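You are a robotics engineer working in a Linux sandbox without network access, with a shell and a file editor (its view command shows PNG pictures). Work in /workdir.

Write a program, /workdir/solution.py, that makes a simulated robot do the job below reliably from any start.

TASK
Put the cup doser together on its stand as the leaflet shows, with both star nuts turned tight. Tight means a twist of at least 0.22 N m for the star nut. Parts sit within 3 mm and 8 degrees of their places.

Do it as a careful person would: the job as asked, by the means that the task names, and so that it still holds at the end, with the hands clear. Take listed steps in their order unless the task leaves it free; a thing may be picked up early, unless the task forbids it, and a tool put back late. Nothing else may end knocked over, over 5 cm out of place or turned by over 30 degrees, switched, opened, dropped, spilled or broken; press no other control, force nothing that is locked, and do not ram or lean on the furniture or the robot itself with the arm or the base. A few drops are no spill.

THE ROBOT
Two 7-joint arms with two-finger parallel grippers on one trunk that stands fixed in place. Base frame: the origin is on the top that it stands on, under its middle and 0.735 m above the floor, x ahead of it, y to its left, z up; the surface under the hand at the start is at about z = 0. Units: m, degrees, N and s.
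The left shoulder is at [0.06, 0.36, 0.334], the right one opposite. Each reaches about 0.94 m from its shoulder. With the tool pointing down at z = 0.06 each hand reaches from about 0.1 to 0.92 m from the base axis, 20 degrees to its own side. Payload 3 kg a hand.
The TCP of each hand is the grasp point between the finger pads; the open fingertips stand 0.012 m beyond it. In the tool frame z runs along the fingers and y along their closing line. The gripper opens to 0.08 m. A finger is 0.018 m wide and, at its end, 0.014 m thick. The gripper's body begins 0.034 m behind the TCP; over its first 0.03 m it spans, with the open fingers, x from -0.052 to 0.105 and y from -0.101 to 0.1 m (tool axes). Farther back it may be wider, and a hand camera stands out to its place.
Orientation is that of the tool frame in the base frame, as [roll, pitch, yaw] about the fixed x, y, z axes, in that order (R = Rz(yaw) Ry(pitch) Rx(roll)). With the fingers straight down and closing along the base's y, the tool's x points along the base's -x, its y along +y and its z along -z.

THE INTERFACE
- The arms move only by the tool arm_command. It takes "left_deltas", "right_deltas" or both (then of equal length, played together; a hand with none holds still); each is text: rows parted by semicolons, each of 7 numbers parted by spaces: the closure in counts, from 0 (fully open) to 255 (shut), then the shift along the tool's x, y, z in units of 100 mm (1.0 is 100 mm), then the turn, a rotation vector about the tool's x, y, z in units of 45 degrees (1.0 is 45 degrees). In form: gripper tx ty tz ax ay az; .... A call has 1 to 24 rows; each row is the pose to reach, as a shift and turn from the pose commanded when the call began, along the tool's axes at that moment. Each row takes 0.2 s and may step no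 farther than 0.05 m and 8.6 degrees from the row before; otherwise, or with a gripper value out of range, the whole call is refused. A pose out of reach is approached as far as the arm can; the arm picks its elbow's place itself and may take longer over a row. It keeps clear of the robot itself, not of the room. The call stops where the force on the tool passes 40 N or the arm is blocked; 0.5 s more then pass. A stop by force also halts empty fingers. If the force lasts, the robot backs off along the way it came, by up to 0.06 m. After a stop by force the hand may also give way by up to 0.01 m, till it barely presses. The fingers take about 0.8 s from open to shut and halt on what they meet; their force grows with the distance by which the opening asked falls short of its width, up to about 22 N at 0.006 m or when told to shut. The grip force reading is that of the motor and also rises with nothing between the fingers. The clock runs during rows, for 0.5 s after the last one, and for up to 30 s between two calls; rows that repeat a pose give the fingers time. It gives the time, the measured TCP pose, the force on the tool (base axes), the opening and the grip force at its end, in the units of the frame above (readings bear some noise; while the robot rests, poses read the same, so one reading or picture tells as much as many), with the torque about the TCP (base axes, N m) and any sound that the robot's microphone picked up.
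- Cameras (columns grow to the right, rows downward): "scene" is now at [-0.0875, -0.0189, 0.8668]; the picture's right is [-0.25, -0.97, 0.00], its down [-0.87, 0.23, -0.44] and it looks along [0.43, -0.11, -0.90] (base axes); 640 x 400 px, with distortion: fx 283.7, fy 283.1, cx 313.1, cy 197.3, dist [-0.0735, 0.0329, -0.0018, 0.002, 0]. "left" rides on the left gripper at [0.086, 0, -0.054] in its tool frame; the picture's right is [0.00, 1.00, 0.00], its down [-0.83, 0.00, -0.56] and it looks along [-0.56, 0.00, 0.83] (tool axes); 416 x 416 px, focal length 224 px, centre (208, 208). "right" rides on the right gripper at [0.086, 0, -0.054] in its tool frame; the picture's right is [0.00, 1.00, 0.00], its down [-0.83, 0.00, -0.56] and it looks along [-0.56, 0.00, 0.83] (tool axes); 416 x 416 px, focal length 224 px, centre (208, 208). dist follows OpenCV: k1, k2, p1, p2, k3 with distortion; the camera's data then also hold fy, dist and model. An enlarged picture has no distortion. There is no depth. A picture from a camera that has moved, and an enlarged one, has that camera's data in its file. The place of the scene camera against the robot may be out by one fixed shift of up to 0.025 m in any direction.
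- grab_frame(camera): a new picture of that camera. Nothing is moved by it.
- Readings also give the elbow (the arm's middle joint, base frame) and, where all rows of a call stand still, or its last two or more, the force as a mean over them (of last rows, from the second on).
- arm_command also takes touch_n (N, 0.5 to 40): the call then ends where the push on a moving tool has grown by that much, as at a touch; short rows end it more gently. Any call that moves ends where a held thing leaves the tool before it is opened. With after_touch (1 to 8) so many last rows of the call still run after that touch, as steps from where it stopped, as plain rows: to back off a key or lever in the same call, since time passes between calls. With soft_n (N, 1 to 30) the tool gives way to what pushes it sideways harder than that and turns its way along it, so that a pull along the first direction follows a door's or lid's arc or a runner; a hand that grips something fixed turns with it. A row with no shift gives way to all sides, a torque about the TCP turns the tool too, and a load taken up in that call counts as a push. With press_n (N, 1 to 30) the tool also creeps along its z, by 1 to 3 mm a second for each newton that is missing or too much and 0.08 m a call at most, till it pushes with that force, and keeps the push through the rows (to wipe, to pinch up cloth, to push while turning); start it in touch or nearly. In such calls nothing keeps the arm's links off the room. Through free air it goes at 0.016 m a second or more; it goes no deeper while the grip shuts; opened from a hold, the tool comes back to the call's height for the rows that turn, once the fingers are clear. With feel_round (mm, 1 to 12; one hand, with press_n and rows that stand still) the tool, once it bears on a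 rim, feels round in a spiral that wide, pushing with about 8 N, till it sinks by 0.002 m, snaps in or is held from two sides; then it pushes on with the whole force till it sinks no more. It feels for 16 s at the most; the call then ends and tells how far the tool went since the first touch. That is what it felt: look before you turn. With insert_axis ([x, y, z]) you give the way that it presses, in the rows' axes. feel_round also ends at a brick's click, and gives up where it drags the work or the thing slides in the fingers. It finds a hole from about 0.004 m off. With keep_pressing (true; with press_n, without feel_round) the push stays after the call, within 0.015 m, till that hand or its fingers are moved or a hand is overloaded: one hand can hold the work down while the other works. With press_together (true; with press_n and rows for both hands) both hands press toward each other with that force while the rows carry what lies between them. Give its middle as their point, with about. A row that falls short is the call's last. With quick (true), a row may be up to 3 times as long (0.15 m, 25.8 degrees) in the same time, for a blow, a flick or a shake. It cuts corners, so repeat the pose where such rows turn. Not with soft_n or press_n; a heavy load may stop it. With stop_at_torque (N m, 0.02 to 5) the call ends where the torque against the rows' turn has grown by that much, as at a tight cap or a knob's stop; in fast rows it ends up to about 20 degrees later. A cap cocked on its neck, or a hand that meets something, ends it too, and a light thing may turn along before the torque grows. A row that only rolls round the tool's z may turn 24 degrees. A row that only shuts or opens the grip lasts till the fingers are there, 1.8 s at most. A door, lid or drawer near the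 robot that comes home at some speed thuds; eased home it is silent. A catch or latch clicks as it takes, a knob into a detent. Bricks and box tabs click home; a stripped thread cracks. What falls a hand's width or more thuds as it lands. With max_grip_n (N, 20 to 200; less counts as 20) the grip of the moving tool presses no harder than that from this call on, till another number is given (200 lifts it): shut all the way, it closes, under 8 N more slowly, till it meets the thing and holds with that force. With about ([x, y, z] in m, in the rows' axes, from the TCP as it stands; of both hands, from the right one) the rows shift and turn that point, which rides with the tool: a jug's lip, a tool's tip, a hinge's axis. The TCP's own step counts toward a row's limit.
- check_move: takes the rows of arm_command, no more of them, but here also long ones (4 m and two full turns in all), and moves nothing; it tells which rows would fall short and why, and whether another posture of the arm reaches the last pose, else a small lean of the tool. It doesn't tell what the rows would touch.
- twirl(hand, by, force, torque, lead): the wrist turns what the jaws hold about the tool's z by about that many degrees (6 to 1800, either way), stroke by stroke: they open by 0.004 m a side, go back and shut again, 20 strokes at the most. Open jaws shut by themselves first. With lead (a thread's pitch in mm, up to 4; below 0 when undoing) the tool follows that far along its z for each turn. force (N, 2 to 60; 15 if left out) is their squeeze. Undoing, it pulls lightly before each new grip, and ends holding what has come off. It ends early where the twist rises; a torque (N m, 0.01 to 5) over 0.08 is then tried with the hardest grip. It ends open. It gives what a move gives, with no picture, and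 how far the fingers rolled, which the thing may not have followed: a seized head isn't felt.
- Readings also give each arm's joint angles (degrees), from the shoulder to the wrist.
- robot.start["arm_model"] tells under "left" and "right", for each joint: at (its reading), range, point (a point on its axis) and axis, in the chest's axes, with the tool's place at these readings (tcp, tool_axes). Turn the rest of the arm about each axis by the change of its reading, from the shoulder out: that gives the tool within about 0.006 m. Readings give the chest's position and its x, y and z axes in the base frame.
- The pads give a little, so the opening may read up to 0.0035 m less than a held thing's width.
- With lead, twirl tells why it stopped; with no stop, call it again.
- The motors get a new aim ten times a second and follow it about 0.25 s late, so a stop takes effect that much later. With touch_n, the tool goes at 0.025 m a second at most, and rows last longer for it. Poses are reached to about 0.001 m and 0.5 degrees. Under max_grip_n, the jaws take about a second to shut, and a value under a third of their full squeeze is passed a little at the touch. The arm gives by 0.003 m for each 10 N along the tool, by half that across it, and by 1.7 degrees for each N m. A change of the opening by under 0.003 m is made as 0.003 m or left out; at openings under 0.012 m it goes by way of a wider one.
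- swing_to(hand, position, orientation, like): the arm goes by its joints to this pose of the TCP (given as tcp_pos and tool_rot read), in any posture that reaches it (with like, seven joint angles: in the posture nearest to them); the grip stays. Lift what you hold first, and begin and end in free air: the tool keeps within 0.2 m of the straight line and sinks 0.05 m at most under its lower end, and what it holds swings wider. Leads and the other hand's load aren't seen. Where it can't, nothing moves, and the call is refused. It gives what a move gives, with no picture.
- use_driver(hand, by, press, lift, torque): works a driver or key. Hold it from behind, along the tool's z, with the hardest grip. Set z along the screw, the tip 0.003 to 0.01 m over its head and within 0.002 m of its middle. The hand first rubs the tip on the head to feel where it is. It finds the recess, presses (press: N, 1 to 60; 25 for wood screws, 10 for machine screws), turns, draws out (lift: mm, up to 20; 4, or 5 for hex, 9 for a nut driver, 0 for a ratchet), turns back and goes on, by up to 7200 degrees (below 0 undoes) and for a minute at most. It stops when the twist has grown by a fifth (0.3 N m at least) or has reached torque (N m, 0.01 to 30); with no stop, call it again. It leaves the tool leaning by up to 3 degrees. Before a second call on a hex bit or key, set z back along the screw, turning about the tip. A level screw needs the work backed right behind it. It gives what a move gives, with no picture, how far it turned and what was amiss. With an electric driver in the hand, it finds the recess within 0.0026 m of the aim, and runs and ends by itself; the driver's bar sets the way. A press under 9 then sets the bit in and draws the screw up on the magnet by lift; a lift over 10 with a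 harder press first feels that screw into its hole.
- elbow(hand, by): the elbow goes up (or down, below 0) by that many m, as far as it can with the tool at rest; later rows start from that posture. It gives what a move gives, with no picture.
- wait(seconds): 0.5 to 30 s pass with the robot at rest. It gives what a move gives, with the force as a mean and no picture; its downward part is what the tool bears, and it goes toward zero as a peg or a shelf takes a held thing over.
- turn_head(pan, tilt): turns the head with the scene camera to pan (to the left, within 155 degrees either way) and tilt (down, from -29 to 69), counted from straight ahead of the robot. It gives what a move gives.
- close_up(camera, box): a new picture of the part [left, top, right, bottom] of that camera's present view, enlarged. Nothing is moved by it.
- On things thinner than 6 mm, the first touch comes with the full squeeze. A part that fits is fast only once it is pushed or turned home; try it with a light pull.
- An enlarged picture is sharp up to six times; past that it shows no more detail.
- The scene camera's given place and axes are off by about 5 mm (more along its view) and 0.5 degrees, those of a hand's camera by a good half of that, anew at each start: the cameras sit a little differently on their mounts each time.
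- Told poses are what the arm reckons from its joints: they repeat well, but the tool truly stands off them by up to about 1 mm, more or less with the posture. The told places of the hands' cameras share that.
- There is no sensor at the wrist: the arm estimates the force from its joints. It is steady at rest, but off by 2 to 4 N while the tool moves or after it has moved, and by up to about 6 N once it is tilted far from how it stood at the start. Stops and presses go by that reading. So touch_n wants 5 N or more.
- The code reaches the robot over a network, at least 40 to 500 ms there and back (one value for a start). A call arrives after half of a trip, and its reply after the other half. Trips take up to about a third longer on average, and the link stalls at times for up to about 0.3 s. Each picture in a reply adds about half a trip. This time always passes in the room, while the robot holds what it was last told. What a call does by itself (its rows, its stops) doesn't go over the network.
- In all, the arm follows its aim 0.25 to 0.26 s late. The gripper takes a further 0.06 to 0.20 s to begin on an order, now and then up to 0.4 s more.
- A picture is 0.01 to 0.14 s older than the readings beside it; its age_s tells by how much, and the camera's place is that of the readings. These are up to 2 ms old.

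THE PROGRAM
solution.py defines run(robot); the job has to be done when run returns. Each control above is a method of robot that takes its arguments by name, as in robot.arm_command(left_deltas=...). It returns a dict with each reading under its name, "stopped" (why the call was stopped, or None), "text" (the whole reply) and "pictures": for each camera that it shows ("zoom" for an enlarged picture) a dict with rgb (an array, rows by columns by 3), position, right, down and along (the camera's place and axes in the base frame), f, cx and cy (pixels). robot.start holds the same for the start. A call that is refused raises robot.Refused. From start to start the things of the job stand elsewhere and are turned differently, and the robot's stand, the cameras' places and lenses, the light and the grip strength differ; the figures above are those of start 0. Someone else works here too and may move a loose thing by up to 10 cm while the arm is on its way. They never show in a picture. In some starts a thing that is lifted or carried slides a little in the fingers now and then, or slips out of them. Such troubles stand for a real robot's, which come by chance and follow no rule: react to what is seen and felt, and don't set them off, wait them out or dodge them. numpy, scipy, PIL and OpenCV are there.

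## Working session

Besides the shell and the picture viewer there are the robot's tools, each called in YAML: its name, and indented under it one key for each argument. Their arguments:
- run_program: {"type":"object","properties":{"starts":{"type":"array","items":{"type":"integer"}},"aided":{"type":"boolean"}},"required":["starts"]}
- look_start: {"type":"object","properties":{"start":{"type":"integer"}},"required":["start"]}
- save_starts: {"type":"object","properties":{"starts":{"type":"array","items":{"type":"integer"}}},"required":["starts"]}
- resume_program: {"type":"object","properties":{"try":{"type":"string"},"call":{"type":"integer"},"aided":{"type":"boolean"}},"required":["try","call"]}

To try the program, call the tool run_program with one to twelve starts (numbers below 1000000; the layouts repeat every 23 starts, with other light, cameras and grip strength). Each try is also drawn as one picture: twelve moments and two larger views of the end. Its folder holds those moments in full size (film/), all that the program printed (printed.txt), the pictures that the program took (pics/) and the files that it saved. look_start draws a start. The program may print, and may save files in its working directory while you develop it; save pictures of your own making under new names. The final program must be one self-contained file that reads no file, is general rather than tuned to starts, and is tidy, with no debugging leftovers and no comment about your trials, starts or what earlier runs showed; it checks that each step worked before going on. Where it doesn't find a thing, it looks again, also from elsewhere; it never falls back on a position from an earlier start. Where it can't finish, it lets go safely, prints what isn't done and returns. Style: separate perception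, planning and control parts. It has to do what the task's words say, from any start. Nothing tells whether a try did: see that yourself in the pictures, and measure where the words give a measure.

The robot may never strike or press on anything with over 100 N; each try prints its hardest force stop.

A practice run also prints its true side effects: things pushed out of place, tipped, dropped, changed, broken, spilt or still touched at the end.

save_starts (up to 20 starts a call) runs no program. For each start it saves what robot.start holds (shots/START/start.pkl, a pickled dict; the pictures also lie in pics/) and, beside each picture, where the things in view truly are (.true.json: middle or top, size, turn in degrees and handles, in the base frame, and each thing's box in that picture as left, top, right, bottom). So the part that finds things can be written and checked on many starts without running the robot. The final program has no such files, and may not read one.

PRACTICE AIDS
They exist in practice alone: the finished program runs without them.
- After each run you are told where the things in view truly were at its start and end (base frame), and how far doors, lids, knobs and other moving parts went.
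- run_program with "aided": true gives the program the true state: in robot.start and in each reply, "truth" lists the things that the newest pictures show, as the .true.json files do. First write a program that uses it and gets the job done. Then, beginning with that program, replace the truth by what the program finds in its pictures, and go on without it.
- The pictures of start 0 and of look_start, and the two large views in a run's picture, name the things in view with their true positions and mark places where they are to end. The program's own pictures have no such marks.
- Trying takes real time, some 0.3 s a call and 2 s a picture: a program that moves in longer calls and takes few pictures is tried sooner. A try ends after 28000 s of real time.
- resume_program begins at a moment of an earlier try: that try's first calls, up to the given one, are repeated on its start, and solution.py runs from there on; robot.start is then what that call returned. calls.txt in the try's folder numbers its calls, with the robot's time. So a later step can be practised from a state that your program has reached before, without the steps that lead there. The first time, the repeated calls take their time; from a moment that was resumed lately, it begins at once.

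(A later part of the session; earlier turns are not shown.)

```bash
cd /workdir && cat src/p2_perception.py
```

```text
# --------------------------------------------------------------------------------------
# Perception
# --------------------------------------------------------------------------------------

class Picture:
    """A picture without distortion, with its camera's pose in the base frame."""

    def __init__(self, rgb, pose, focal, centre):
        self.rgb, self.pose, self.focal, self.centre = rgb, pose, focal, np.array(centre)
        self.size = np.array(rgb.shape[1::-1])
        self.smooth = cv2.GaussianBlur(rgb.astype(np.float32), (0, 0), 0.8)
        dx, dy = (cv2.Sobel(self.smooth, cv2.CV_32F, *order, scale=1 / 8) for order in ((1, 0), (0, 1)))
        energy = (dx * dx + dy * dy).sum(2)
        self.noise = max(1.0, 1.5 * np.sqrt(np.median(energy)))
        # Edge direction as a doubled angle, so that the sign of the contrast does not matter.
        self.field = (((dx * dx - dy * dy).sum(2) + 2j * (dx * dy).sum(2))
                      / (energy + (2.5 * self.noise) ** 2)).astype(np.complex64)

    @classmethod
    def from_reply(cls, data):
        axes = Rotation.from_matrix(np.c_[data['right'], data['down'], data['along']]).as_matrix()
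        return cls(np.asarray(data['rgb']), make_pose(data['position'], axes), data['f'],
                   (data['cx'] - 0.5, data['cy'] - 0.5))

    @property
    def eye(self):
        return self.pose[:3, 3]

    def seen_from(self, pose):
        picture = copy.copy(self)
        picture.pose = pose
        return picture

    def reduced(self, point, pixel):
        """This picture, made coarser if a pixel covers less than `pixel` at the point."""
        scale = self.pixel_size(point) / pixel
        if scale > 0.8:
            return self
        rgb = cv2.resize(self.rgb, None, fx=scale, fy=scale, interpolation=cv2.INTER_AREA)
        return Picture(rgb, self.pose, self.focal * scale, (self.centre + 0.5) * scale - 0.5)

    def pixel_size(self, point):
        return max((point - self.eye) @ self.pose[:3, 2], 0.02) / self.focal

    def project(self, points):
        local = apply(inverse(self.pose), points)
        return self.centre + self.focal * local[..., :2] / np.maximum(local[..., 2:], 1e-3)

    def contains(self, pixels, border=2):
        return np.all((pixels > border) & (pixels < self.size - 1 - border), axis=-1)

    def on_plane(self, pixel, z):
        """Where a pixel's ray meets a level plane."""
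        ray = self.pose[:3, :3] @ np.r_[(pixel - self.centre) / self.focal, 1]
        return self.eye + ray * (z - self.eye[2]) / min(ray[2], -1e-3)

    def normals(self, points, directions):
        along = self.project(points + 0.1 * MM * directions) - self.project(points)
        return np.c_[along[:, 1], -along[:, 0]] / (np.hypot(*along.T)[:, None] + 1e-12)

    def unhidden(self, points, bodies, grow=0.5 * MM):
        free = self.contains(self.project(points))
        for body in bodies:
            if free.any():
                local = inverse(body.pose)
                free[free] = ~body.shape.hides(apply(local, points[free]), apply(local, self.eye), grow)
        return free

    def edges(self, body, others=()):
        """The edge points of a body that show, their directions, and their share of all that face the camera."""
        eye = apply(inverse(body.pose), self.eye)
        points, directions = body.shape.edges(eye)
        facing = ~body.shape.hides(points, eye, -0.3 * MM)
        points, directions = apply(body.pose, points[facing]), directions[facing] @ body.pose[:3, :3].T
        free = self.unhidden(points, others)
        return points[free], directions[free], free.mean()

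    def masks(self):
        """For each colour, how well each pixel has it. Glare may be brass or orange."""
        hue, saturation, value = cv2.split(cv2.cvtColor(self.smooth / 255, cv2.COLOR_RGB2HSV))
        green = (hue > 80) & (hue < 185) & (saturation > 0.12) & (value > 0.15)
        level, tint = (np.median(value[green]), np.median(saturation[green])) if green.mean() > 0.02 else (0.5, 0.25)
        strong = (saturation > 0.4) & (value > 0.12)
        dark = (value < 0.62 * level) & ~(strong & ~green)
        glare = 0.4 * ((value > 0.97) & (saturation < 0.45) & ~green)
        masks = {'red': strong & ((hue < 12) | (hue > 340)), 'blue': (saturation > 0.3) & (hue > 195) & (hue < 250),
                 'orange': np.maximum(strong & (hue >= 10) & (hue < 35), glare),
                 'brass': np.maximum(strong & (hue >= 33) & (hue < 75), glare),
                 'green': green, 'dark': dark, 'grey': dark | (saturation < 0.65 * tint),
                 'pale': (saturation < 0.25) & (value > 0.6 * level) & ~(green & (value < 1.2 * level))}
        return {colour: mask.astype(np.float32) for colour, mask in masks.items()}

    def silhouette(self, body):
        region = np.zeros(self.rgb.shape[:2], np.uint8)
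        for block in body.shape.blocks:
            pixels = np.clip(self.project(apply(body.pose, block.surface)), -4000, 4000)
            cv2.fillConvexPoly(region, cv2.convexHull(np.round(pixels).astype(np.int32)), 1)
        return region > 0

    def colour_share(self, body, colour=None):
        """How much of the area that a part covers has its colour, or another one."""
        region = self.silhouette(body)
        return self.masks[colour or body.kind.colour][region].mean() if region.any() else 0.0

    def contrast(self, body, colour):
        """How much more of a colour there is where a body stands than around it."""
        gaps = cv2.distanceTransform(np.uint8(~self.silhouette(body)), cv2.DIST_L2, 3) * self.pixel_size(body.middle)
        around = (gaps > 1.5 * MM) & (gaps < 7 * MM)
        return self.colour_share(body, colour) - self.masks[colour][around].mean() if around.any() else 0.0


def sample(image, pixels):
    pixels = pixels.astype(np.float32)
    return cv2.remap(image, pixels[..., 0], pixels[..., 1], cv2.INTER_LINEAR, borderMode=cv2.BORDER_REPLICATE)


def edge_offsets(picture, pixels, normals, reach):
    """Offsets and strengths of the colour steps that lie across each edge point, within `reach` pixels."""
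    steps = np.arange(-reach - 1, reach + 1.01, 0.5)
    across = pixels[:, None] + normals[:, None] * steps[:, None]
    along = np.c_[-normals[:, 1], normals[:, 0]][:, None]
    rows = [sample(picture.smooth, across + k * along) for k in (-1, 0, 1)]
    profile = sum(rows) / 3
    slope = np.linalg.norm(profile[:, 2:] - profile[:, :-2], axis=2)
    drift = np.linalg.norm(rows[2] - rows[0], axis=2)[:, 2:-2] / 2
    before, here, after = slope[:, :-2], slope[:, 1:-1], slope[:, 2:]
    peak = (here >= before) & (here > after) & (here > 1.2 * picture.noise) & (drift < 0.6 * here)
    offsets = steps[2:-2] + 0.25 * (before - after) / np.minimum(before - 2 * here + after, -1e-6)
    return np.where(peak, offsets, 0), peak * here ** 2 / (here ** 2 + (3 * picture.noise) ** 2)


@dataclass
class Match:
    picture: Picture
    body: Body
    support: float    # how well the picture's edges bear out the model's, from 0 to 1
    shown: float      # the share of the model's edges that is in view

    def colour(self):
        return self.picture.colour_share(self.body)

    @property
    def outlined(self):
        return self.shown > 0.3 and self.support > 0.72 - 0.3 * self.shown

    def stands_out(self):
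        """Whether a steel part, whose edges may be faint, shows as a grey patch on the table."""
        return (self.body.kind.steel and self.body.lowest < 6 * MM and self.shown > 0.6 and self.support > 0.24
                and self.picture.contrast(self.body, 'grey') > 0.25)

    @property
    def likely(self):
        """Good enough for a part that is expected there."""
        return self.outlined and (self.body.kind.steel or self.colour > 0.4 * self.body.kind.share) or self.stands_out

    @property
    def sure(self):
        return self.outlined and self.colour > self.body.kind.share or lying(self.body.pose) and self.stands_out

    @property
    def merit(self):
        return self.support * min(1, 0.4 + self.shown) + 0.3 * min(self.colour, 0.5)


@dataclass
class Play:
    """How far a pose may be from the one expected: along and about the given axes, at a pivot."""
    along: tuple
    about: tuple
    axes: np.ndarray = None
    pivot: np.ndarray = None


def fit(picture, body, play, others=(), expected=None, reach=2 * MM):
    """Moves a body, within its play about the expected pose, until its edges lie on the picture's."""
    expected = body.pose if expected is None else expected
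    axes = np.eye(3) if play.axes is None else play.axes
    pivot = apply(inverse(expected), apply(expected, body.shape.middle) if play.pivot is None else play.pivot)
    # The last unknown is the model's scale, as blur makes outlines look a little larger or smaller.
    stiffness = 1 / np.r_[play.along, play.about, 0.1 * MM / body.shape.radius] ** 2
    pixel = picture.pixel_size(body.middle)
    tolerance, noise = max(0.9, 0.35 * MM / pixel), max(1.0, 0.4 * MM / pixel)
    pose, scale, support, shown = body.pose, 0.0, 0.0, 0.0
    for width in (max(2.5, reach / pixel), max(2.5, reach / pixel / 2), max(2, 2 * tolerance)):
        points, directions, shown = picture.edges(body.moved(pose), others)
        if len(points) < 12:
            return Match(picture, body.moved(pose), 0.0, 0.0)
        local, normals = apply(inverse(pose), points) - pivot, picture.normals(points, directions)
        origin = picture.project(apply(pose, pivot + local * (1 + scale)))
        offsets, strengths = edge_offsets(picture, origin, normals, width)
        for window in np.geomspace(width, max(tolerance, width / 3), 4):
            centre = apply(pose, pivot)
            arms = local @ pose[:3, :3].T * (1 + scale)
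            pixels = picture.project(centre + arms)
            gaps = offsets - ((pixels - origin) * normals).sum(1)[:, None]
            weights = strengths / (1 + (gaps / window) ** 2) ** 2
            nearest = np.arange(len(gaps)), weights.argmax(1)
            gaps, weights = gaps[nearest], weights[nearest]
            depth = (centre + arms - picture.eye) @ picture.pose[:3, 2]
            gradient = (np.c_[picture.focal * normals, -((pixels - picture.centre) * normals).sum(1)]
                        @ picture.pose[:3, :3].T / depth[:, None])
            jacobian = np.c_[gradient @ axes, np.radians(np.cross(arms, gradient)) @ axes, (gradient * arms).sum(1)]
            error = np.r_[(centre - apply(expected, pivot)) @ axes, rotation_vector(pose @ inverse(expected)) @ axes,
                          scale]
            weighted = jacobian.T * weights / noise ** 2
            step = np.linalg.solve(weighted @ jacobian + np.diag(stiffness), weighted @ gaps - stiffness * error)
            pose = make_pose(centre + axes @ step[:3], spin(axes @ step[3:6])) @ shift(*-centre) @ pose
            scale += step[6]
        moved = jacobian @ step + ((pixels - origin) * normals).sum(1)
        support = (strengths * np.exp(-0.5 * ((offsets - moved[:, None]) / tolerance) ** 2)).max(1).mean()
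    return Match(picture, body.moved(pose), support, shown)


def sweep(picture, body, reach, others=()):
    """Slides a body's edges over the picture by up to `reach` pixels; gives the score of each shift."""
    points, directions, _ = picture.edges(body, others)
    scores = np.zeros((2 * reach + 1,) * 2, np.float32)
    if len(points) < 12:
        return scores
    chosen = np.linspace(0, len(points) - 1, min(len(points), 110)).astype(int)
    points, normals = points[chosen], picture.normals(points[chosen], directions[chosen])
    field = np.pad(picture.field, reach)
    for (u, v), wanted in zip(np.round(picture.project(points)).astype(int), (normals @ [1, -1j]) ** 2):
        scores += (field[v:v + 2 * reach + 1, u:u + 2 * reach + 1] * np.complex64(wanted)).real
    return scores / len(points)


def best_shifts(picture, body, reach, least, others=()):
    """The level shifts of a body at which its edges match best, as (score, body) pairs."""
    scores = sweep(picture, body, reach, others)
    peaks = np.argwhere((scores >= cv2.dilate(scores, np.ones((9, 9)))) & (scores > least))
    middle, corner = body.middle, picture.project(body.middle) - reach
    return [(scores[v, u], body.moved(shift(*picture.on_plane(corner + (u, v), middle[2]) - middle) @ body.pose))
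            for v, u in peaks]


ON_TABLE = Play((0.02, 0.02, 1.5 * MM), (0.3, 0.3, 20))
UNDER_HAND = Play((0.02, 0.02, 0.5 * MM), (0.2, 0.2, 20))


def rest_poses(kind, tilt, level):
    """The poses on a level, above the origin, in which a part with that tilt looks different."""
    repeats = 1 if tilt % 180 else kind.symmetry
    yaws = np.arange(0, 360 / repeats, np.degrees(3.5 * MM / kind.shape.radius)) if repeats else [0]
    return [shift(z=level) @ resting(kind, yaw, tilt) for yaw in yaws]


def in_reach(place, slack):
    return -0.08 - slack < place[0] < 0.8 + slack and abs(place[1]) < 1.1 + slack


def search(picture, kind, rests, wanted=in_reach, others=(), cell=0.07, play=ON_TABLE):
    """Looks all over a picture for a kind of thing in any of its rest poses, at places that are `wanted`."""
    reach = max(8, int(cell * picture.focal))
    faint = kind.steel and lying(rests[0]) and part_at(kind, rests[0]).lowest < 6 * MM
    colour, least = ('grey', 0.2) if faint else (kind.colour, 0.27)
    sums = cv2.integral(picture.masks[colour])
    found = []
    for pixel in itertools.product(*(np.arange(reach, size + reach, 2 * reach) for size in picture.size)):
        pixel = np.minimum(pixel, picture.size - reach)
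        place = picture.on_plane(pixel, apply(rests[0], kind.shape.middle)[2])
        extent = kind.shape.radius / picture.pixel_size(place)
        half = reach + extent / 2
        (u0, v0), (u1, v1) = np.clip([pixel - half, pixel + half], 0, picture.size).astype(int)
        coloured = sums[v1, u1] - sums[v0, u1] - sums[v1, u0] + sums[v0, u0]
        if coloured < 0.08 * extent ** 2 or not wanted(place, 1.5 * cell * np.linalg.norm(place - picture.eye)):
            continue
        for rest in rests:
            middle = apply(rest, kind.shape.middle)
            body = part_at(kind, shift(*picture.on_plane(pixel, middle[2]) - middle) @ rest)
            found += best_shifts(picture, body, reach, least)
    matches, tried = [], []
    for _, body in sorted(found, key=lambda pair: -pair[0]):
        crowded = sum(np.linalg.norm(body.middle - middle) < kind.shape.radius / 2 for middle in tried) >= 3
        if not crowded and wanted(body.middle, 0) and picture.colour_share(body, colour) > 0.7 * kind.share:
            tried.append(body.middle)
            matches.append(fit(picture, body, play, others))
    return [match for match in matches if match.sure]


def overlap(a, b):
    """Whether two bodies claim the same room."""
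    distance = np.linalg.norm(a.middle - b.middle)
    if distance > a.shape.radius + b.shape.radius:
        return False
    return distance < min(a.shape.radius, b.shape.radius) / 2 or any(
        one.shape.distance(apply(inverse(one.pose), np.vstack([other.surface, other.middle])), 0) < -3 * MM
        for one, other in ((a, b), (b, a)))


def explained(match, body):
    """Whether a match claims the room of a body, or much of the same part of the picture."""
    if np.linalg.norm(match.body.middle - body.middle) > 0.1 + body.shape.radius:
        return False
    picture = match.picture
    return overlap(match.body, body) or picture.silhouette(body)[picture.silhouette(match.body)].mean() > 0.4


def best_apart(matches, taken=()):
    """Keeps, of the matches that exclude each other, the one that is best borne out."""
    kept = []
    for match in sorted(matches, key=lambda match: -match.merit):
        if not (any(overlap(match.body, body) for body in taken)
                or any(explained(match, other.body) for other in kept)):
            kept.append(match)
    return kept


def find_parts(pictures, others, sought, supports):
    """Looks for kinds of parts, each with a tilt, on supports, each a level with a test for the places on it."""
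    return best_apart([match for picture in pictures for kind, tilt in sought for level, wanted in supports
                       for match in search(picture, kind, rest_poses(kind, tilt, level), wanted, others)], others)


def locate(picture, body, play, others=(), reach=0.015, poses=None):
    """Finds a body that is expected within `reach` of its pose, or of one of several poses."""
    coarse = picture.reduced(body.middle, 0.6 * MM)
    pixels = int(reach / coarse.pixel_size(body.middle)) + 1
    shifts = [pair for pose in poses or [body.pose]
              for pair in best_shifts(coarse, body.moved(pose), pixels, 0.1, others)]
    starts = [body] + [start for _, start in sorted(shifts, key=lambda pair: -pair[0])[:12 if poses else 3]
                       if not close(start.pose, body.pose, 1.5 * MM, 0.5)]
    return max((fit(picture, start, play, others) for start in starts), key=lambda match: match.support)


def find_stand(overview):
    """Finds the stand by its round pad, then by the whole of it."""
    pads = best_apart(search(overview, Kind('pad', Shape(STAND.blocks[1]), 'pale', 0.4), [np.eye(4)]))
    matches = []
    for pad in pads[:6]:
        turned = [Body(STAND, shift(*pad.body.pose[:3, 3]) @ turn(z=angle)) for angle in range(0, 360, 3)]
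        best = max(turned, key=lambda body: sweep(overview, body, 1).max())
        matches.append(fit(overview, best, Play((0.02, 0.02, 0.01), (0.3, 0.3, 20))))
    return max((match for match in matches if match.support > 0.45), key=lambda match: match.support, default=None)


def find_sides(overview, stand):
    """Where the table's top ends, to the right and to the left of the stand."""
    sides = []
    for sign in (-1, 1):
        ys = stand.pose[1, 3] + sign * np.arange(0.35, 1.0, 0.005)
        grid = np.stack(np.broadcast_arrays(np.arange(0.15, 0.7, 0.01), ys[:, None], 0), -1)
        beyond = sample(overview.masks['green'], overview.project(grid)).mean(1) < 0.15
        sides.append(ys[beyond.argmax() if beyond.any() else -1])
    return np.array(sides)


def find_far_edge(overview, stand, sides):
    """Where the table's top ends beyond the stand: at the sharpest change of colour that runs across it."""
    xs = stand.pose[0, 3] + np.arange(0.25, 0.5, 0.005)
    grid = np.stack(np.broadcast_arrays(xs[:, None], np.linspace(*sides, 100), 0), -1)
    colours = sample(overview.smooth, overview.project(grid))
    return xs[1 + np.quantile(np.linalg.norm(colours[2:] - colours[:-2], axis=2), 0.4, axis=1).argmax()]


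def still_there(part, pictures, others):
    """Whether a part is seen where it was, or that place is hidden."""
    picture = min(pictures, key=lambda picture: np.abs(picture.project(part.middle) / picture.size - 0.5).max())
    match = fit(picture, part, UNDER_HAND, others)
    return match.likely or match.shown <= 0.3 or picture.colour_share(part, 'green') < 0.1


def find_leaflets(overview):
    rests = [turn(z=angle) @ LEAFLET_SLOPE for angle in range(-40, 41, 4)]
    matches = search(overview, Kind('leaflet', LEAFLET, 'pale', 0.7), rests, play=Play((0.05, 0.05, 0.005), (1, 1, 20)))
    return [match.body for match in best_apart(matches) if match.support > 0.5]


def calibrate(views, stand):
    """From matches of the stand seen from several sides: how the camera sits on its mount, and the stand's pose."""
    samples = []
    for view in views:
        points, directions, _ = view.picture.edges(view.body)
        samples.append((view.picture, apply(inverse(view.body.pose), points), view.picture.project(points),
                        view.picture.normals(points, directions)))

    def unpack(x):
        level = levelled(stand).pose
        return (make_pose(x[:3] * MM, spin(x[3:6])),
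                make_pose(level[:3, 3] + x[6:9] * MM, spin(x[9:12]) @ level[:3, :3]))

    def residuals(x):
        mount, pose = unpack(x)
        gaps = [((picture.project(apply(picture.pose @ inverse(picture.pose @ mount) @ pose, points)) - pixels)
                 * normals).sum(1) for picture, points, pixels, normals in samples]
        return np.concatenate(gaps + [x / (3, 3, 4, 0.4, 0.4, 0.4, 50, 50, 0.05, 0.03, 0.03, 20)])

    mount, pose = unpack(least_squares(residuals, np.zeros(12)).x)
    return mount, stand.moved(pose)


class Workplace:
    """What is known of the table: the stand with what is fitted on it, the loose parts and the leaflets."""

    def __init__(self):
        self.stand = None
        self.sides = ()         # where the table ends, to the right and to the left
        self.far_edge = 0.0
        self.leaflets, self.loose = [], []
        self.unsure = set()     # loose parts that may lie otherwise than they seemed to
        self.fitted = {}        # seat: its part's pose in the stand's frame
        self.questioned = None  # a seat in which its part was not seen
        self.upset = False      # whether parts may have fallen over, or onto the stand
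        self.stale = True       # whether a part has got to an unknown place

    def base(self, seat, fitted=None):
        """The body that a seat belongs to."""
        return next((part_at(seat.on, self.stand.pose @ pose) for other, pose in (fitted or self.fitted).items()
                     if other.kind is seat.on), self.stand)

    def place(self, seat, fitted=None):
        return self.base(seat, fitted).pose @ seat.pose

    def fill(self, seat, twist=0):
        self.fitted[seat] = inverse(self.stand.pose) @ self.place(seat) @ turn(z=twist)

    def fitted_before(self, seat):
        """What will have been fitted when a seat's turn comes."""
        fitted = dict(self.fitted)
        for other in SEATS[:SEATS.index(seat)]:
            fitted.setdefault(other, inverse(self.stand.pose) @ self.place(other, fitted))
        return fitted

    def fixtures(self, fitted=None):
        if self.stand is None:
            return [Body(TRUNK, np.eye(4))]
        return [Body(TRUNK, np.eye(4)), self.stand, *self.leaflets,
                *(part_at(seat.kind, self.stand.pose @ pose) for seat, pose in (fitted or self.fitted).items())]

    def bodies(self, without=None, fitted=None):
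        return [body for body in self.fixtures(fitted) + self.loose
                if without is None or body.shape is not without.shape or apart(body.pose, without.pose)[0] > 5 * MM]

    def props(self):
        return [Body(LEAFLET_PROP, leaflet.pose @ inverse(LEAFLET_SLOPE)) for leaflet in self.leaflets]

    def space(self, without=None, fitted=None):
        beside = [Body(BESIDE, shift(0.4, y) @ turn(z=yaw)) for y, yaw in zip(self.sides, (-90, 90))]
        return Space(self.bodies(without, fitted) + self.props() + beside + [Body(BERTH, np.eye(4))])

    def on_table(self, place, slack):
        margin = min(place[1] - self.sides[0], self.sides[1] - place[1], self.far_edge - place[0])
        return in_reach(place, slack) and margin > 0.025 - slack

    def supports(self):
        """The levels on which a part can lie, each with a test for the places on it: table, plate and top disc."""
        def test_for(block):
            return lambda place, slack: block.outline.distance(apply(inverse(self.stand.pose), [place]))[0] < slack

        plate, pad = STAND.blocks[:2]
        top = max([pad.top] + [pose[2, 3] + seat.kind.shape.blocks[0].top for seat, pose in self.fitted.items()
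                               if seat.kind in (CUP_DISC, LINER_DISC)])
        return [(0.0, self.on_table), (plate.top, test_for(plate)), (top, test_for(pad))]

    def needed(self, kind):
        return sum(seat.kind is kind and (seat not in self.fitted or seat is self.questioned) for seat in SEATS)

    def missing(self):
        return [kind for kind in KINDS if sum(part.kind is kind for part in self.loose) < self.needed(kind)]

    def discover(self, pictures, hiding=()):
        """Yields the parts that show in the pictures, the plainest first, for as long as their kind is missing."""
        kinds = set(self.missing())
        if kinds & LOOK_ALIKES:
            kinds.update(filter(self.needed, LOOK_ALIKES))
        upright = [(kind, 0) for kind in KINDS if kind in kinds]
        yield from self.candidates(pictures, hiding, upright, self.supports()[:1])
        if self.upset:
            sought = [(kind, tilt) for kind in self.missing() for tilt in (0, *kind.tumbles)]
            yield from self.candidates(pictures, hiding, sought, self.supports())

    def candidates(self, pictures, hiding, sought, supports):
        for match in find_parts(pictures, [*self.bodies(), *self.props(), *hiding], sought, supports):
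            if match.body.kind in self.missing():
                level = min((level for level, _ in supports), key=lambda level: abs(level - match.body.lowest))
                yield at_rest(match.body, level)

    def add(self, part, unsure):
        self.loose.append(part)
        if unsure and part.kind.tumbles:
            self.unsure.add(part)

    def sight(self, picture, part, hiding, reach):
        """Looks for a loose part near its place. Gives it as it is seen, or None."""
        others = self.bodies(part) + hiding
        match = locate(picture, part, UNDER_HAND, others, reach)
        if part in self.unsure:
            rests = [over(part, pose).pose for tilt in (0, *part.kind.tumbles)
                     for pose in rest_poses(part.kind, tilt, part.lowest)]
            rival = locate(picture, part, UNDER_HAND, others, max(reach, 0.01), rests)
            match = rival if rival.support > match.support + 0.05 else match
        return at_rest(match.body, part.lowest) if match.likely else None

    def take_sighting(self, seat, seen):
        """Brings the stand in line with where the body that a seat belongs to was seen."""
        turned = turn(z=heading(inverse(self.base(seat).pose) @ seen.pose))
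        self.stand = self.stand.moved(shift(*(seen.pose - self.base(seat).pose)[:2, 3]) @ self.stand.pose
                                      @ (np.eye(4) if seat.on else turned))
        for other, pose in self.fitted.items():
            if seat.on and seat.on in (other.kind, other.on):
                self.fitted[other] = turned @ pose
```

```bash
cd /workdir && cat src/p3_planning.py
```

```text
# --------------------------------------------------------------------------------------
# Planning
# --------------------------------------------------------------------------------------

CAMERA = np.array([0.086, 0, -0.054])       # a hand's camera and its line of sight, in the tool frame
SIGHT = np.array([-0.5624, 0, 0.8269])
FINGERTIP = 12 * MM                         # beyond the TCP
RELEASE = 3 * MM                            # how far each finger opens to let go
FIRST_TURN = 240                            # of a nut, before the fingers let go of it
AWKWARD = 18                                # a cost from which a better way is worth looking for
PARKED = np.array([-90, 5, 0, 95, 0, 80, 0.0])


def about_z(angles):
    cos, sin, zero = np.cos(angles), np.sin(angles), np.zeros_like(angles)
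    return np.stack([cos, -sin, zero, sin, cos, zero, zero, zero, zero + 1], -1).reshape(*np.shape(angles), 3, 3)


def about_y(angles):
    cos, sin, zero = np.cos(angles), np.sin(angles), np.zeros_like(angles)
    return np.stack([cos, zero, sin, zero, zero + 1, zero, -sin, zero, cos], -1).reshape(*np.shape(angles), 3, 3)


def pointing_down(yaw, tilt=0.0):
    """A tool orientation. With no yaw its camera is on the robot's side; tilt lowers the camera."""
    return turn(z=yaw) @ turn(y=180 - tilt)


class Chain:
    """The kinematics of one arm; the left arm mirrors the right one."""
    LOW = np.array([-164, -99, -164, 6, -164, -33, -209.0])
    HIGH = np.array([164, 99, 164, 174, 164, 179, 119.0])
    UPPER_ARM, FOREARM, HAND = np.array([[0.0825, 0, 0.316], [-0.0825, 0, 0.384], [-0.088, 0, 0.207]])

    def __init__(self, side):
        mirror = 1 if side == 'right' else -1
        self.shoulder = np.array([0.06, -0.36 * mirror, 0.334])
        self.signs = np.array([mirror, 1] * 3 + [mirror])

    def forward(self, joints):
        """The tool's pose, and points along the middle of the arm."""
        q = np.radians(joints * self.signs)
        upper = about_z(q[0]) @ about_y(q[1]) @ about_z(q[2])
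        fore = upper @ about_y(q[3])
        hand = fore @ about_z(q[4]) @ about_y(q[5])
        elbow = self.shoulder + upper @ self.UPPER_ARM
        wrist = elbow + fore @ self.FOREARM
        links = np.vstack([elbow, np.linspace(elbow + fore[:, 0] * self.FOREARM[0], wrist, 6)])
        return make_pose(wrist + hand @ self.HAND, hand @ about_z(q[6])), links

    def postures(self, pose):
        """Joint angles that reach a pose clear of the mast, for many angles of the last joint."""
        q7 = np.radians(np.arange(self.LOW[6], self.HIGH[6], 1.5)) * self.signs[6]
        hand = pose[:3, :3] @ about_z(-q7)
        reach = pose[:3, 3] - hand @ self.HAND - self.shoulder
        a, b = np.linalg.norm(self.UPPER_ARM), np.linalg.norm(self.FOREARM)
        bend = np.arcsin(self.UPPER_ARM[0] / a) - np.arcsin(self.FOREARM[0] / b)
        local = np.einsum('nji,nj->ni', hand, reach)
        found = []
        with np.errstate(invalid='ignore'):
            q4 = np.arccos(((reach ** 2).sum(1) - a * a - b * b) / (2 * a * b)) + bend
            fore = self.UPPER_ARM @ about_y(q4) + self.FOREARM
            spread = np.arccos(fore[:, 2] / np.hypot(local[:, 0], local[:, 2]))
            for q6 in np.arctan2(-local[:, 0], local[:, 2]) + [spread, -spread]:
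                turned = np.einsum('nij,nj->ni', about_y(q6), local)
                q5 = np.arctan2(fore[:, 1], fore[:, 0]) - np.arctan2(turned[:, 1], turned[:, 0])
                upper = hand @ about_y(-q6) @ about_z(-q5) @ about_y(-q4)
                forearm = self.shoulder + np.linspace(upper @ self.UPPER_ARM, reach, 7)
                clear = np.hypot(forearm[..., 0] - mast_x(forearm[..., 2]), forearm[..., 1]).min(0) > 0.125
                found += [np.c_[np.arctan2(k * upper[:, 1, 2], k * upper[:, 0, 2]), k * np.arccos(upper[:, 2, 2]),
                                np.arctan2(k * upper[:, 2, 1], -k * upper[:, 2, 0]), q4, q5, q6, q7][clear]
                          for k in (1, -1)]
            joints = np.degrees(np.vstack(found)) * self.signs
            joints[:, :6] = (joints[:, :6] + 180) % 360 - 180
            return joints[(self.slack(joints) > 2) & (np.abs(joints[:, [2, 4]]).max(1) < 100)]

    def swing(self, start, end, step=0.04, angle=7.5):
        """The tool's poses after the start of a swing by the joints, easing in and out."""
        poses = [self.forward(joints)[0] for joints in np.linspace(start, end, 25)]
        rows = np.cumsum([0] + [max(np.divide(apart(a, b), (step, angle))) + 1e-6 for a, b in zip(poses, poses[1:])])
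        speeds = np.r_[0.3, 0.65, np.ones(max(0, int(np.ceil(rows[-1] - 1.9)))), 0.65, 0.3]
        shares = np.interp(np.cumsum(speeds) / speeds.sum() * rows[-1], rows, np.linspace(0, 1, 25))
        return [self.forward(start + share * (end - start))[0] for share in shares]

    def slack(self, joints):
        return np.minimum(joints - self.LOW, self.HIGH - joints).min(-1)

    @staticmethod
    def swivel(joints):
        """How far the plane of the arm leans from the vertical."""
        return np.degrees(np.arcsin(np.sin(np.radians(joints[..., 1:3])).prod(-1)))

    def strain(self, joints):
        """How awkward a posture is: near a joint's limit, twisted or stretched."""
        return (0.3 * np.maximum(15 - self.slack(joints), 0) + 0.1 * np.maximum(55 - joints[..., 3], 0)
                + 0.8 * np.maximum(np.abs(self.swivel(joints)) - 22, 0)
                + np.abs(joints - (0, 0, 0, 0, 0, 0, -45)) @ (0.006, 0, 0.02, 0, 0.02, 0, 0.006))

    def posture(self, pose, near=None):
        """The least awkward posture that reaches a pose, or one near to a given posture."""
        options = self.postures(pose)
        if not len(options):
            return None
        cost = self.strain(options) + (0 if near is None else 0.1 * np.linalg.norm(options - near, axis=1))
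        return options[cost.argmin()]

    def follow(self, poses):
        """Postures for poses in a row, with no jump between them."""
        joints = []
        for pose in poses:
            posture = self.posture(pose, *joints[-1:])
            if posture is None or (joints and self.jump(joints[-1], posture) > 45):
                return None
            joints.append(posture)
        return np.array(joints)

    @staticmethod
    def jump(a, b):
        """The greatest turn of the upper arm, or of a joint beyond it, between two postures."""
        upper = Rotation.from_euler('ZYZ', [a[:3], b[:3]], degrees=True)
        return max(np.degrees((upper[0].inv() * upper[1]).magnitude()), *np.abs(b - a)[3:])


class Space:
    """The table and everything on it that an arm has to keep clear of."""

    def __init__(self, bodies):
        self.tree = cKDTree(np.vstack([body.surface for body in bodies]))

    def gap(self, body, limit=0.015):
        near = self.tree.data[self.tree.query_ball_point(body.middle, body.shape.radius + limit)]
        return body.shape.distance(apply(inverse(body.pose), near), limit)

    def tool_gap(self, tool, riders, limit=0.015):
        """The least gap around the bodies that ride with the tool, which are given in its frame."""
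        return min(self.gap(rider.moved(tool @ rider.pose), limit) for rider in riders)

    def arm_gap(self, chain, joints):
        """The least gap around an arm's links, also to the shoulder of the other arm as it is parked."""
        tool, links = chain.forward(joints)
        hand = apply(tool, [(0, 0.07, -0.09), (0, -0.07, -0.09), (0, 0, -0.16), (0, 0, -0.22), (0, 0, -0.28)])
        offsets = np.vstack([links, hand]) - chain.shoulder * (1, -1, 1)
        offsets[:, 0] -= np.clip(offsets[:, 0], -0.105, 0.105)
        return min(self.tree.query(links)[0].min() - 0.075, links[:, 2].min() - 0.08,
                   (np.linalg.norm(offsets, axis=1) - np.repeat([0.16, 0.126], [len(links), len(hand)])).min())


def hand_at(opening, pose=np.eye(4)):
    return Body(hand_shape(round(opening, 3)), pose)


@dataclass
class Approach:
    """A straight way in through `poses`, begun in `posture`."""
    side: str
    poses: list
    posture: np.ndarray
    cost: float


def approach(side, space, poses, cost=0.0):
    chain = Chain(side)
    joints = chain.follow(poses) if cost < np.inf else None
    if joints is None or min(space.arm_gap(chain, posture) for posture in joints) < 0:
        return None
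    return Approach(side, poses, joints[0], cost + chain.strain(joints).max())


def cheapest(options):
    return min((option for option in options if option), key=lambda option: option.cost, default=None)


def tightness(gap):
    """The cost of passing something at a small gap."""
    return 25 * (max(0.0, 1 - gap / 0.015)) ** 2


def way_gap(space, poses, riders):
    """The least gap on the way through poses, tried from its far end, where it is tightest."""
    way = poses[:1] + [pose for a, b in zip(poses, poses[1:]) for pose in between(a, b, 0.03, 15)]
    gap = np.inf
    for pose in reversed(way):
        gap = min(gap, space.tool_gap(pose, riders))
        if gap < 0:
            break
    return gap


def clearance(chain, space, joints, riders):
    tool = chain.forward(joints)[0]
    lowest = min(rider.moved(tool @ rider.pose).lowest for rider in riders)
    return min(space.tool_gap(tool, riders, 0.03), space.arm_gap(chain, joints) + 0.02, lowest - 0.01)


def detours(a, halfway, b):
    """Lists of poses to go by between two others, each with how far along the way it lies; the shortest first."""
    straight = make_pose((a[:3, 3] + b[:3, 3]) / 2, halfway[:3, :3])
    yield []
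    for rise in (0.03, 0.07, 0.12, 0.2):
        up = shift(z=rise)
        first, last = (0, up @ a), (1, up @ b)
        middles = [(0.5, up @ halfway), (0.5, up @ straight)]
        yield from ([middles[0]], [middles[1]], [first], [last], [first, last], [first, middles[1], last])
        for angle in range(0, 360, 60):
            aside = shift(*0.1 * unit(angle), rise)
            middle = (0.5, aside @ straight)
            yield from ([middle], [(0, aside @ a)], [(1, aside @ b)], [first, middle, last])


def route(chain, space, start, end, riders):
    """The postures to swing through from one posture to another, over or around whatever is in the way."""
    ends = [(chain.forward(joints)[0], clearance(chain, space, joints, riders) - 3 * MM) for joints in (start, end)]

    def clear(first, second, margin):
        count = int(np.abs(second - first) @ (0.6, 0.6, 0.4, 0.5, 0.25, 0.25, 0.12) / 1.3) + 2
        for share in sorted(np.linspace(0, 1, count), key=lambda share: abs(share - 0.5)):
            joints = first + share * (second - first)
            tool = chain.forward(joints)[0]
            needed = min(margin, *(gap + 0.12 * apart(tool, pose)[0] for pose, gap in ends))
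            if clearance(chain, space, joints, riders) < needed:
                return False
        return True

    for margin in (0.025, 0.012):
        for detour in detours(ends[0][0], chain.forward((start + end) / 2)[0], ends[1][0]):
            stops = [start, *(chain.posture(pose, start + share * (end - start)) for share, pose in detour), end]
            if all(stop is not None for stop in stops) and all(clear(*pair, margin) for pair in zip(stops, stops[1:])):
                return stops[1:]
    return None


def hidden_share(points, tool, bodies):
    """How much of the points the bodies hide from the camera of a tool at that pose."""
    eye = apply(tool, CAMERA)
    return np.any([body.shape.hides(apply(inverse(body.pose), points), apply(inverse(body.pose), eye), 0)
                   for body in bodies], axis=0).mean()


def viewpoints(space, point, distance, bodies):
    """The clear poses from which a hand's camera sees the table around a point, with their costs."""
    around = point + at_height(0.06 * unit(np.arange(0, 360, 45)), 0)
    found = []
    for yaw, tilt in itertools.product(range(0, 360, 30), (-20, 0, 15)):
        tool = pointing_down(yaw, tilt)
        tool = shift(*point - apply(tool, CAMERA + distance * SIGHT)) @ tool
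        if space.tool_gap(tool, [hand_at(0.08)], 0.04) > 0.035:
            found.append((10 * hidden_share(around, tool, bodies) + 0.03 * abs(tilt + 15), tool))
    return found


@dataclass
class Grip:
    """A way to take a part: the poses above it, just over it and around it."""
    poses: list
    width: float
    opening: float
    cost: float


def holds(part, makeshift):
    """Where the fingers can close on a part: a point on a face, the way into it, the hand's yaws and the width."""
    kind, tipped, axis = part.kind, lean(part.pose), part.pose[:3, 2]
    bottom, top = apply(part.pose, [(0, 0, 0), (0, 0, kind.shape.height)])
    around = range(0, 360, 30 if kind is NUT else 10 if makeshift else 15)
    if tipped < 135:
        yield top, -axis, (0, 180) if tipped > 45 or kind is SCRAPER else around, kind.width
    if tipped > 45:
        yield bottom, axis, (0, 180) if tipped < 135 else around, 2 * kind.shape.blocks[0].outline.radius
    if lying(part.pose):
        yield part.middle + (0, 0, 2 * MM), np.array([0, 0, -1]), (90, 270), kind.shape.height
    if kind is SCRAPER and makeshift:
        yield from ((top + x * MM * part.pose[:3, 0], -axis, (0, 180), 14 * MM) for x in (-30, -55))
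        yield from ((top + y * MM * part.pose[:3, 1], -axis, (90, 270), kind.width) for y in (-18.2, 18.2))


def grip_at(part, space, point, inward, attitude, width):
    """The roomiest clear grip on a point of a part; `attitude` turns the tool and shifts it aside."""
    tipped, tilt = lean(part.pose), 180 - lean(attitude)
    for play, overlap, cost in ((7 * MM, part.kind.overlap, 0), (4 * MM, part.kind.overlap, 4), (4 * MM, 5.5 * MM, 8)):
        opening = min(width + 2 * play, 0.08)
        hand = hand_at(opening)
        tool = shift(*point + inward * overlap / 2) @ attitude @ shift(z=overlap / 2 - FINGERTIP)
        tool = shift(z=max(0, 2 * MM - hand.moved(tool).lowest)) @ tool
        x, _, z = apply(inverse(tool), point + inward * 3.5 * MM)
        if abs(x) > 7.5 * MM or z > FINGERTIP - 0.5 * MM or space.tool_gap(tool, [hand]) < 3 * MM:
            continue
        near = tool @ shift(z=-overlap - 0.012 - 0.0003 * tilt - 0.012 * lying(part.pose))
        above = near @ shift(z=-max(0.05, 0.115 - near[2, 3]))
        gap = way_gap(space, [above, near, tool], [hand])
        load = part.moved(inverse(tool) @ part.pose)
        if (gap > 3 * MM and hand.shape.distance(load.surface, 1) > 1.5 * MM
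                and way_gap(space, [above, near], [load]) > 0):
            if tipped > 45:
                cost += unrest(part.kind, standing(load, width))
            return Grip([above, near, tool], width, opening, cost + tightness(gap))
    return None


def grips(part, space, slant=None):
    """The clear ways to take a part from above. With a slant they are makeshifts, for putting it down elsewhere."""
    tilt, aside = slant or (0, 0)
    found = []
    for number, (point, inward, yaws, width) in enumerate(holds(part, makeshift=slant is not None)):
        for yaw in yaws:
            attitude = pointing_down(bearing(part.pose) + yaw, tilt) @ shift(aside * MM)
            grip = grip_at(part, space, point, inward, attitude, width)
            if grip:
                grip.cost += 2 * number + slant_cost((tilt, aside))
                found.append(grip)
    return found


def slant_cost(slant):
    tilt, aside = np.abs(slant)
    return 0.1 * tilt + 0.6 * max(0, tilt - 42) + aside


# Tilts of the tool, each with a shift along its x axis in millimetres; the best first.
SLANTS = sorted(itertools.product((0, -10, 10, -17, 17, -24, 24, -32, 30, -42, -52, -61, -68), (0, -5.5, 5.5)),
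                key=slant_cost)


def held_squarely(load):
    """Whether a part sits upright in the middle of the fingers."""
    top = apply(load.pose, (0, 0, load.shape.height))
    return lean(load.pose) > 168 and np.hypot(*top[:2]) < 8 * MM and top[2] < FINGERTIP - 3 * MM


def unrest(kind, pose):
    """The cost of letting go of a part in a pose: for how it will lie, and for how far it has to topple."""
    tilt = nearest_rest(kind, pose)
    toppling = abs(lean(pose) - tilt)
    return 0.5 * tilt + 0.4 * toppling + 5 * max(0, toppling - 16)


def standing(load, width):
    """The pose, as near to upright as the hand allows, in which its load can be left on the table."""
    hand = hand_at(width + 0.014, inverse(load.pose))
    needed = np.degrees(np.arctan2(-load.pose[0, 2], -load.pose[2, 2]))
    options = []
    for tilt in np.arange(-75, 66, 3) + needed % 3:
        pose = grounded(load.kind, pointing_down(0, tilt) @ load.pose)
        depth = max(0, 1.5 * MM - hand.moved(pose @ hand.pose).lowest)
        options.append((unrest(load.kind, pose) + 0.05 * abs(tilt) + 1e5 * depth, pose))
    pose = min(options, key=lambda option: option[0])[1]
    return shift(*-pose[:2, 3]) @ pose


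def fittings(seat, place, space, held):
    """The clear ways to bring a part, held at `held` in the tool's frame, to its place.

    Each is a cost and the tool's poses above the stand, at the mouth of the seat, and as far down as the hand can go;
    for a nut, those of its first turn follow.
    """
    kind = seat.kind
    hand = hand_at(kind.width + 2 * RELEASE)
    found = []
    for yaw in headings_alike(kind):
        seated = place @ turn(z=yaw) @ inverse(held)
        for short in np.arange(0, seat.depth - 0.012, 0.002):
            gap = space.tool_gap(shift(z=short) @ seated, [hand])
            if gap > 2.5 * MM:
                poses = [shift(z=z) @ seated for z in (0.145 - place[2, 3], seat.depth + 3 * MM, short)]
                if kind is NUT:
                    poses += [poses[1] @ turn(z=angle) for angle in range(30, FIRST_TURN + 1, 30)]
                gap = way_gap(space, poses, [hand])
                if gap > 2.5 * MM:
                    found.append((tightness(gap) + 1000 * short, poses))
                break
    return found


def headings_alike(kind):
    return np.arange(0, 360, 360 / kind.symmetry if kind.symmetry and kind is not NUT else 15)


@dataclass
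class Pick:
    part: Body
    grip: Grip
    way: Approach
    onward: float = 0.0     # the cost of fitting the part with this grip

    @property
    def cost(self):
        return self.way.cost + self.onward

    @property
    def held(self):
        return inverse(self.grip.poses[-1]) @ self.part.pose


class Planner:
    """Chooses arms, grips and places."""

    def __init__(self, workplace, arms):
        self.workplace, self.arms = workplace, arms
        self.dead_ends = []     # arms, and poses that they failed to get to

    def effort(self, arm, pose):
        """What it costs to get an arm to a pose."""
        if any(other is arm and close(pose, failed, 0.012, 12) for other, failed in self.dead_ends):
            return np.inf
        distance, angle = apart(arm.pose, pose)
        return 4 if arm.parked else min(2.0, 40 * distance + angle / 10) + 2 * distance

    def view(self, point, distance):
        """A pose from which a hand's camera sees the table around a point."""
        space = self.workplace.space()
        options = viewpoints(space, point, distance, self.workplace.bodies())
        return cheapest(approach(arm.side, space, [tool], cost + self.effort(arm, tool))
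                        for arm in self.arms.values() for cost, tool in options)

    def calibration(self, arm):
        """Poses that roll a hand half round above the stand, with a swerve toward the post."""
        stand, space = self.workplace.stand.pose, self.workplace.space()
        rolls = np.arange(0, 181, 30)
        places = apply(stand, at_height(np.outer(np.sin(np.radians(rolls)), (0.07, 0)), 0.19))
        options = []
        for first, offset in itertools.product(range(0, 360, 30), ((0, 0, 0), (0.03, 0.06, 0), (0.03, -0.06, 0))):
            poses = [shift(*place + offset) @ pointing_down(first + roll) for place, roll in zip(places, rolls)]
            options.append(approach(arm.side, space, poses, 30 * np.linalg.norm(offset) + self.effort(arm, poses[0])))
        return cheapest(options)

    def picks(self, part, arm, space, options):
        ways = [(grip, approach(arm.side, space, grip.poses, grip.cost + self.effort(arm, grip.poses[0])))
                for grip in options]
        return sorted((Pick(part, grip, way) for grip, way in ways if way), key=lambda pick: pick.cost)

    def fitting(self, arm, seat, held, space, fitted=None):
        place = self.workplace.place(seat, fitted)
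        mouth = apply(place, at_height(0.014 * unit(np.arange(0, 360, 30)), seat.depth + 2 * MM))
        bodies = self.workplace.fixtures(fitted)[1:]
        return cheapest(approach(arm.side, space, poses, cost + 8 * hidden_share(mouth, poses[1], bodies)
                                 + self.effort(arm, poses[0])) for cost, poses in fittings(seat, place, space, held))

    def direct_pick(self, part, seat, fitted=None):
        """A pick from which the same arm can bring the part to its seat."""
        space = self.workplace.space(part, fitted)
        options, best = grips(part, space) if lean(part.pose) < 45 else [], None
        for arm in self.arms.values():
            for pick in self.picks(part, arm, space, options)[:2]:
                fitting = self.fitting(arm, seat, pick.held, space, fitted)
                if fitting:
                    pick.onward = fitting.cost
                    best = cheapest([best, pick])
                    break
        return best

    def any_pick(self, part):
        """A pick that will at least do for standing the part elsewhere."""
        space, best = self.workplace.space(part), None
        for slant in SLANTS:
            if best and best.cost < slant_cost(slant) + 7:
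                break
            options = grips(part, space, slant)
            for arm in self.arms.values():
                best = cheapest([best, *self.picks(part, arm, space, options)])
        return best

    def set_down(self, arm, seat):
        """A way to put the arm's load on a free spot, if possible one from which it can be fitted later."""
        workplace, kind = self.workplace, arm.load.kind
        fitted = workplace.fitted_before(seat)
        space = workplace.space(fitted=fitted)
        spots = list(itertools.product(np.arange(0.15, 0.65, 0.03), np.arange(*workplace.sides + (0.09, -0.09), 0.03)))
        room = space.tree.query(at_height(spots, 0.015))[0] - kind.shape.high[1]
        costs = (np.hypot(*(spots - workplace.stand.pose[:2, 3]).T) + 0.5 * np.hypot(*(spots - arm.pose[:2, 3]).T)
                 - 4 * np.minimum(room, 0.06))
        hand, left = hand_at(arm.width + 0.014), standing(arm.load, arm.width)
        upright = nearest_rest(kind, left) == 0
        fallbacks = []
        for index in [index for index in np.argsort(costs) if room[index] > 0.025]:
            options = []
            for yaw in range(0, 360, 30):
                tool = shift(*spots[index]) @ turn(z=yaw) @ left @ inverse(arm.load.pose)
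                poses = [shift(z=0.09) @ tool, shift(z=0.006) @ tool, tool]
                gap = way_gap(space, poses, [hand, arm.load])
                if gap > 0.008:
                    options.append(approach(arm.side, space, poses, tightness(gap) + self.effort(arm, poses[0])))
            ways = sorted(filter(None, options), key=lambda way: way.cost)
            for way in ways[:1 if upright and kind is not SCRAPER else 4]:
                part = at_rest(arm.load.moved(way.poses[-1] @ arm.load.pose))
                pick = self.direct_pick(part, seat, fitted) if upright else self.any_pick(part)
                if pick and max(way.cost, pick.way.cost) < AWKWARD:
                    return way
                fallbacks.append((way.cost + (pick.cost if pick else 1000), way))
            if len(fallbacks) > 40:
                break
        return min(fallbacks, key=lambda pair: pair[0])[1] if fallbacks else None
```

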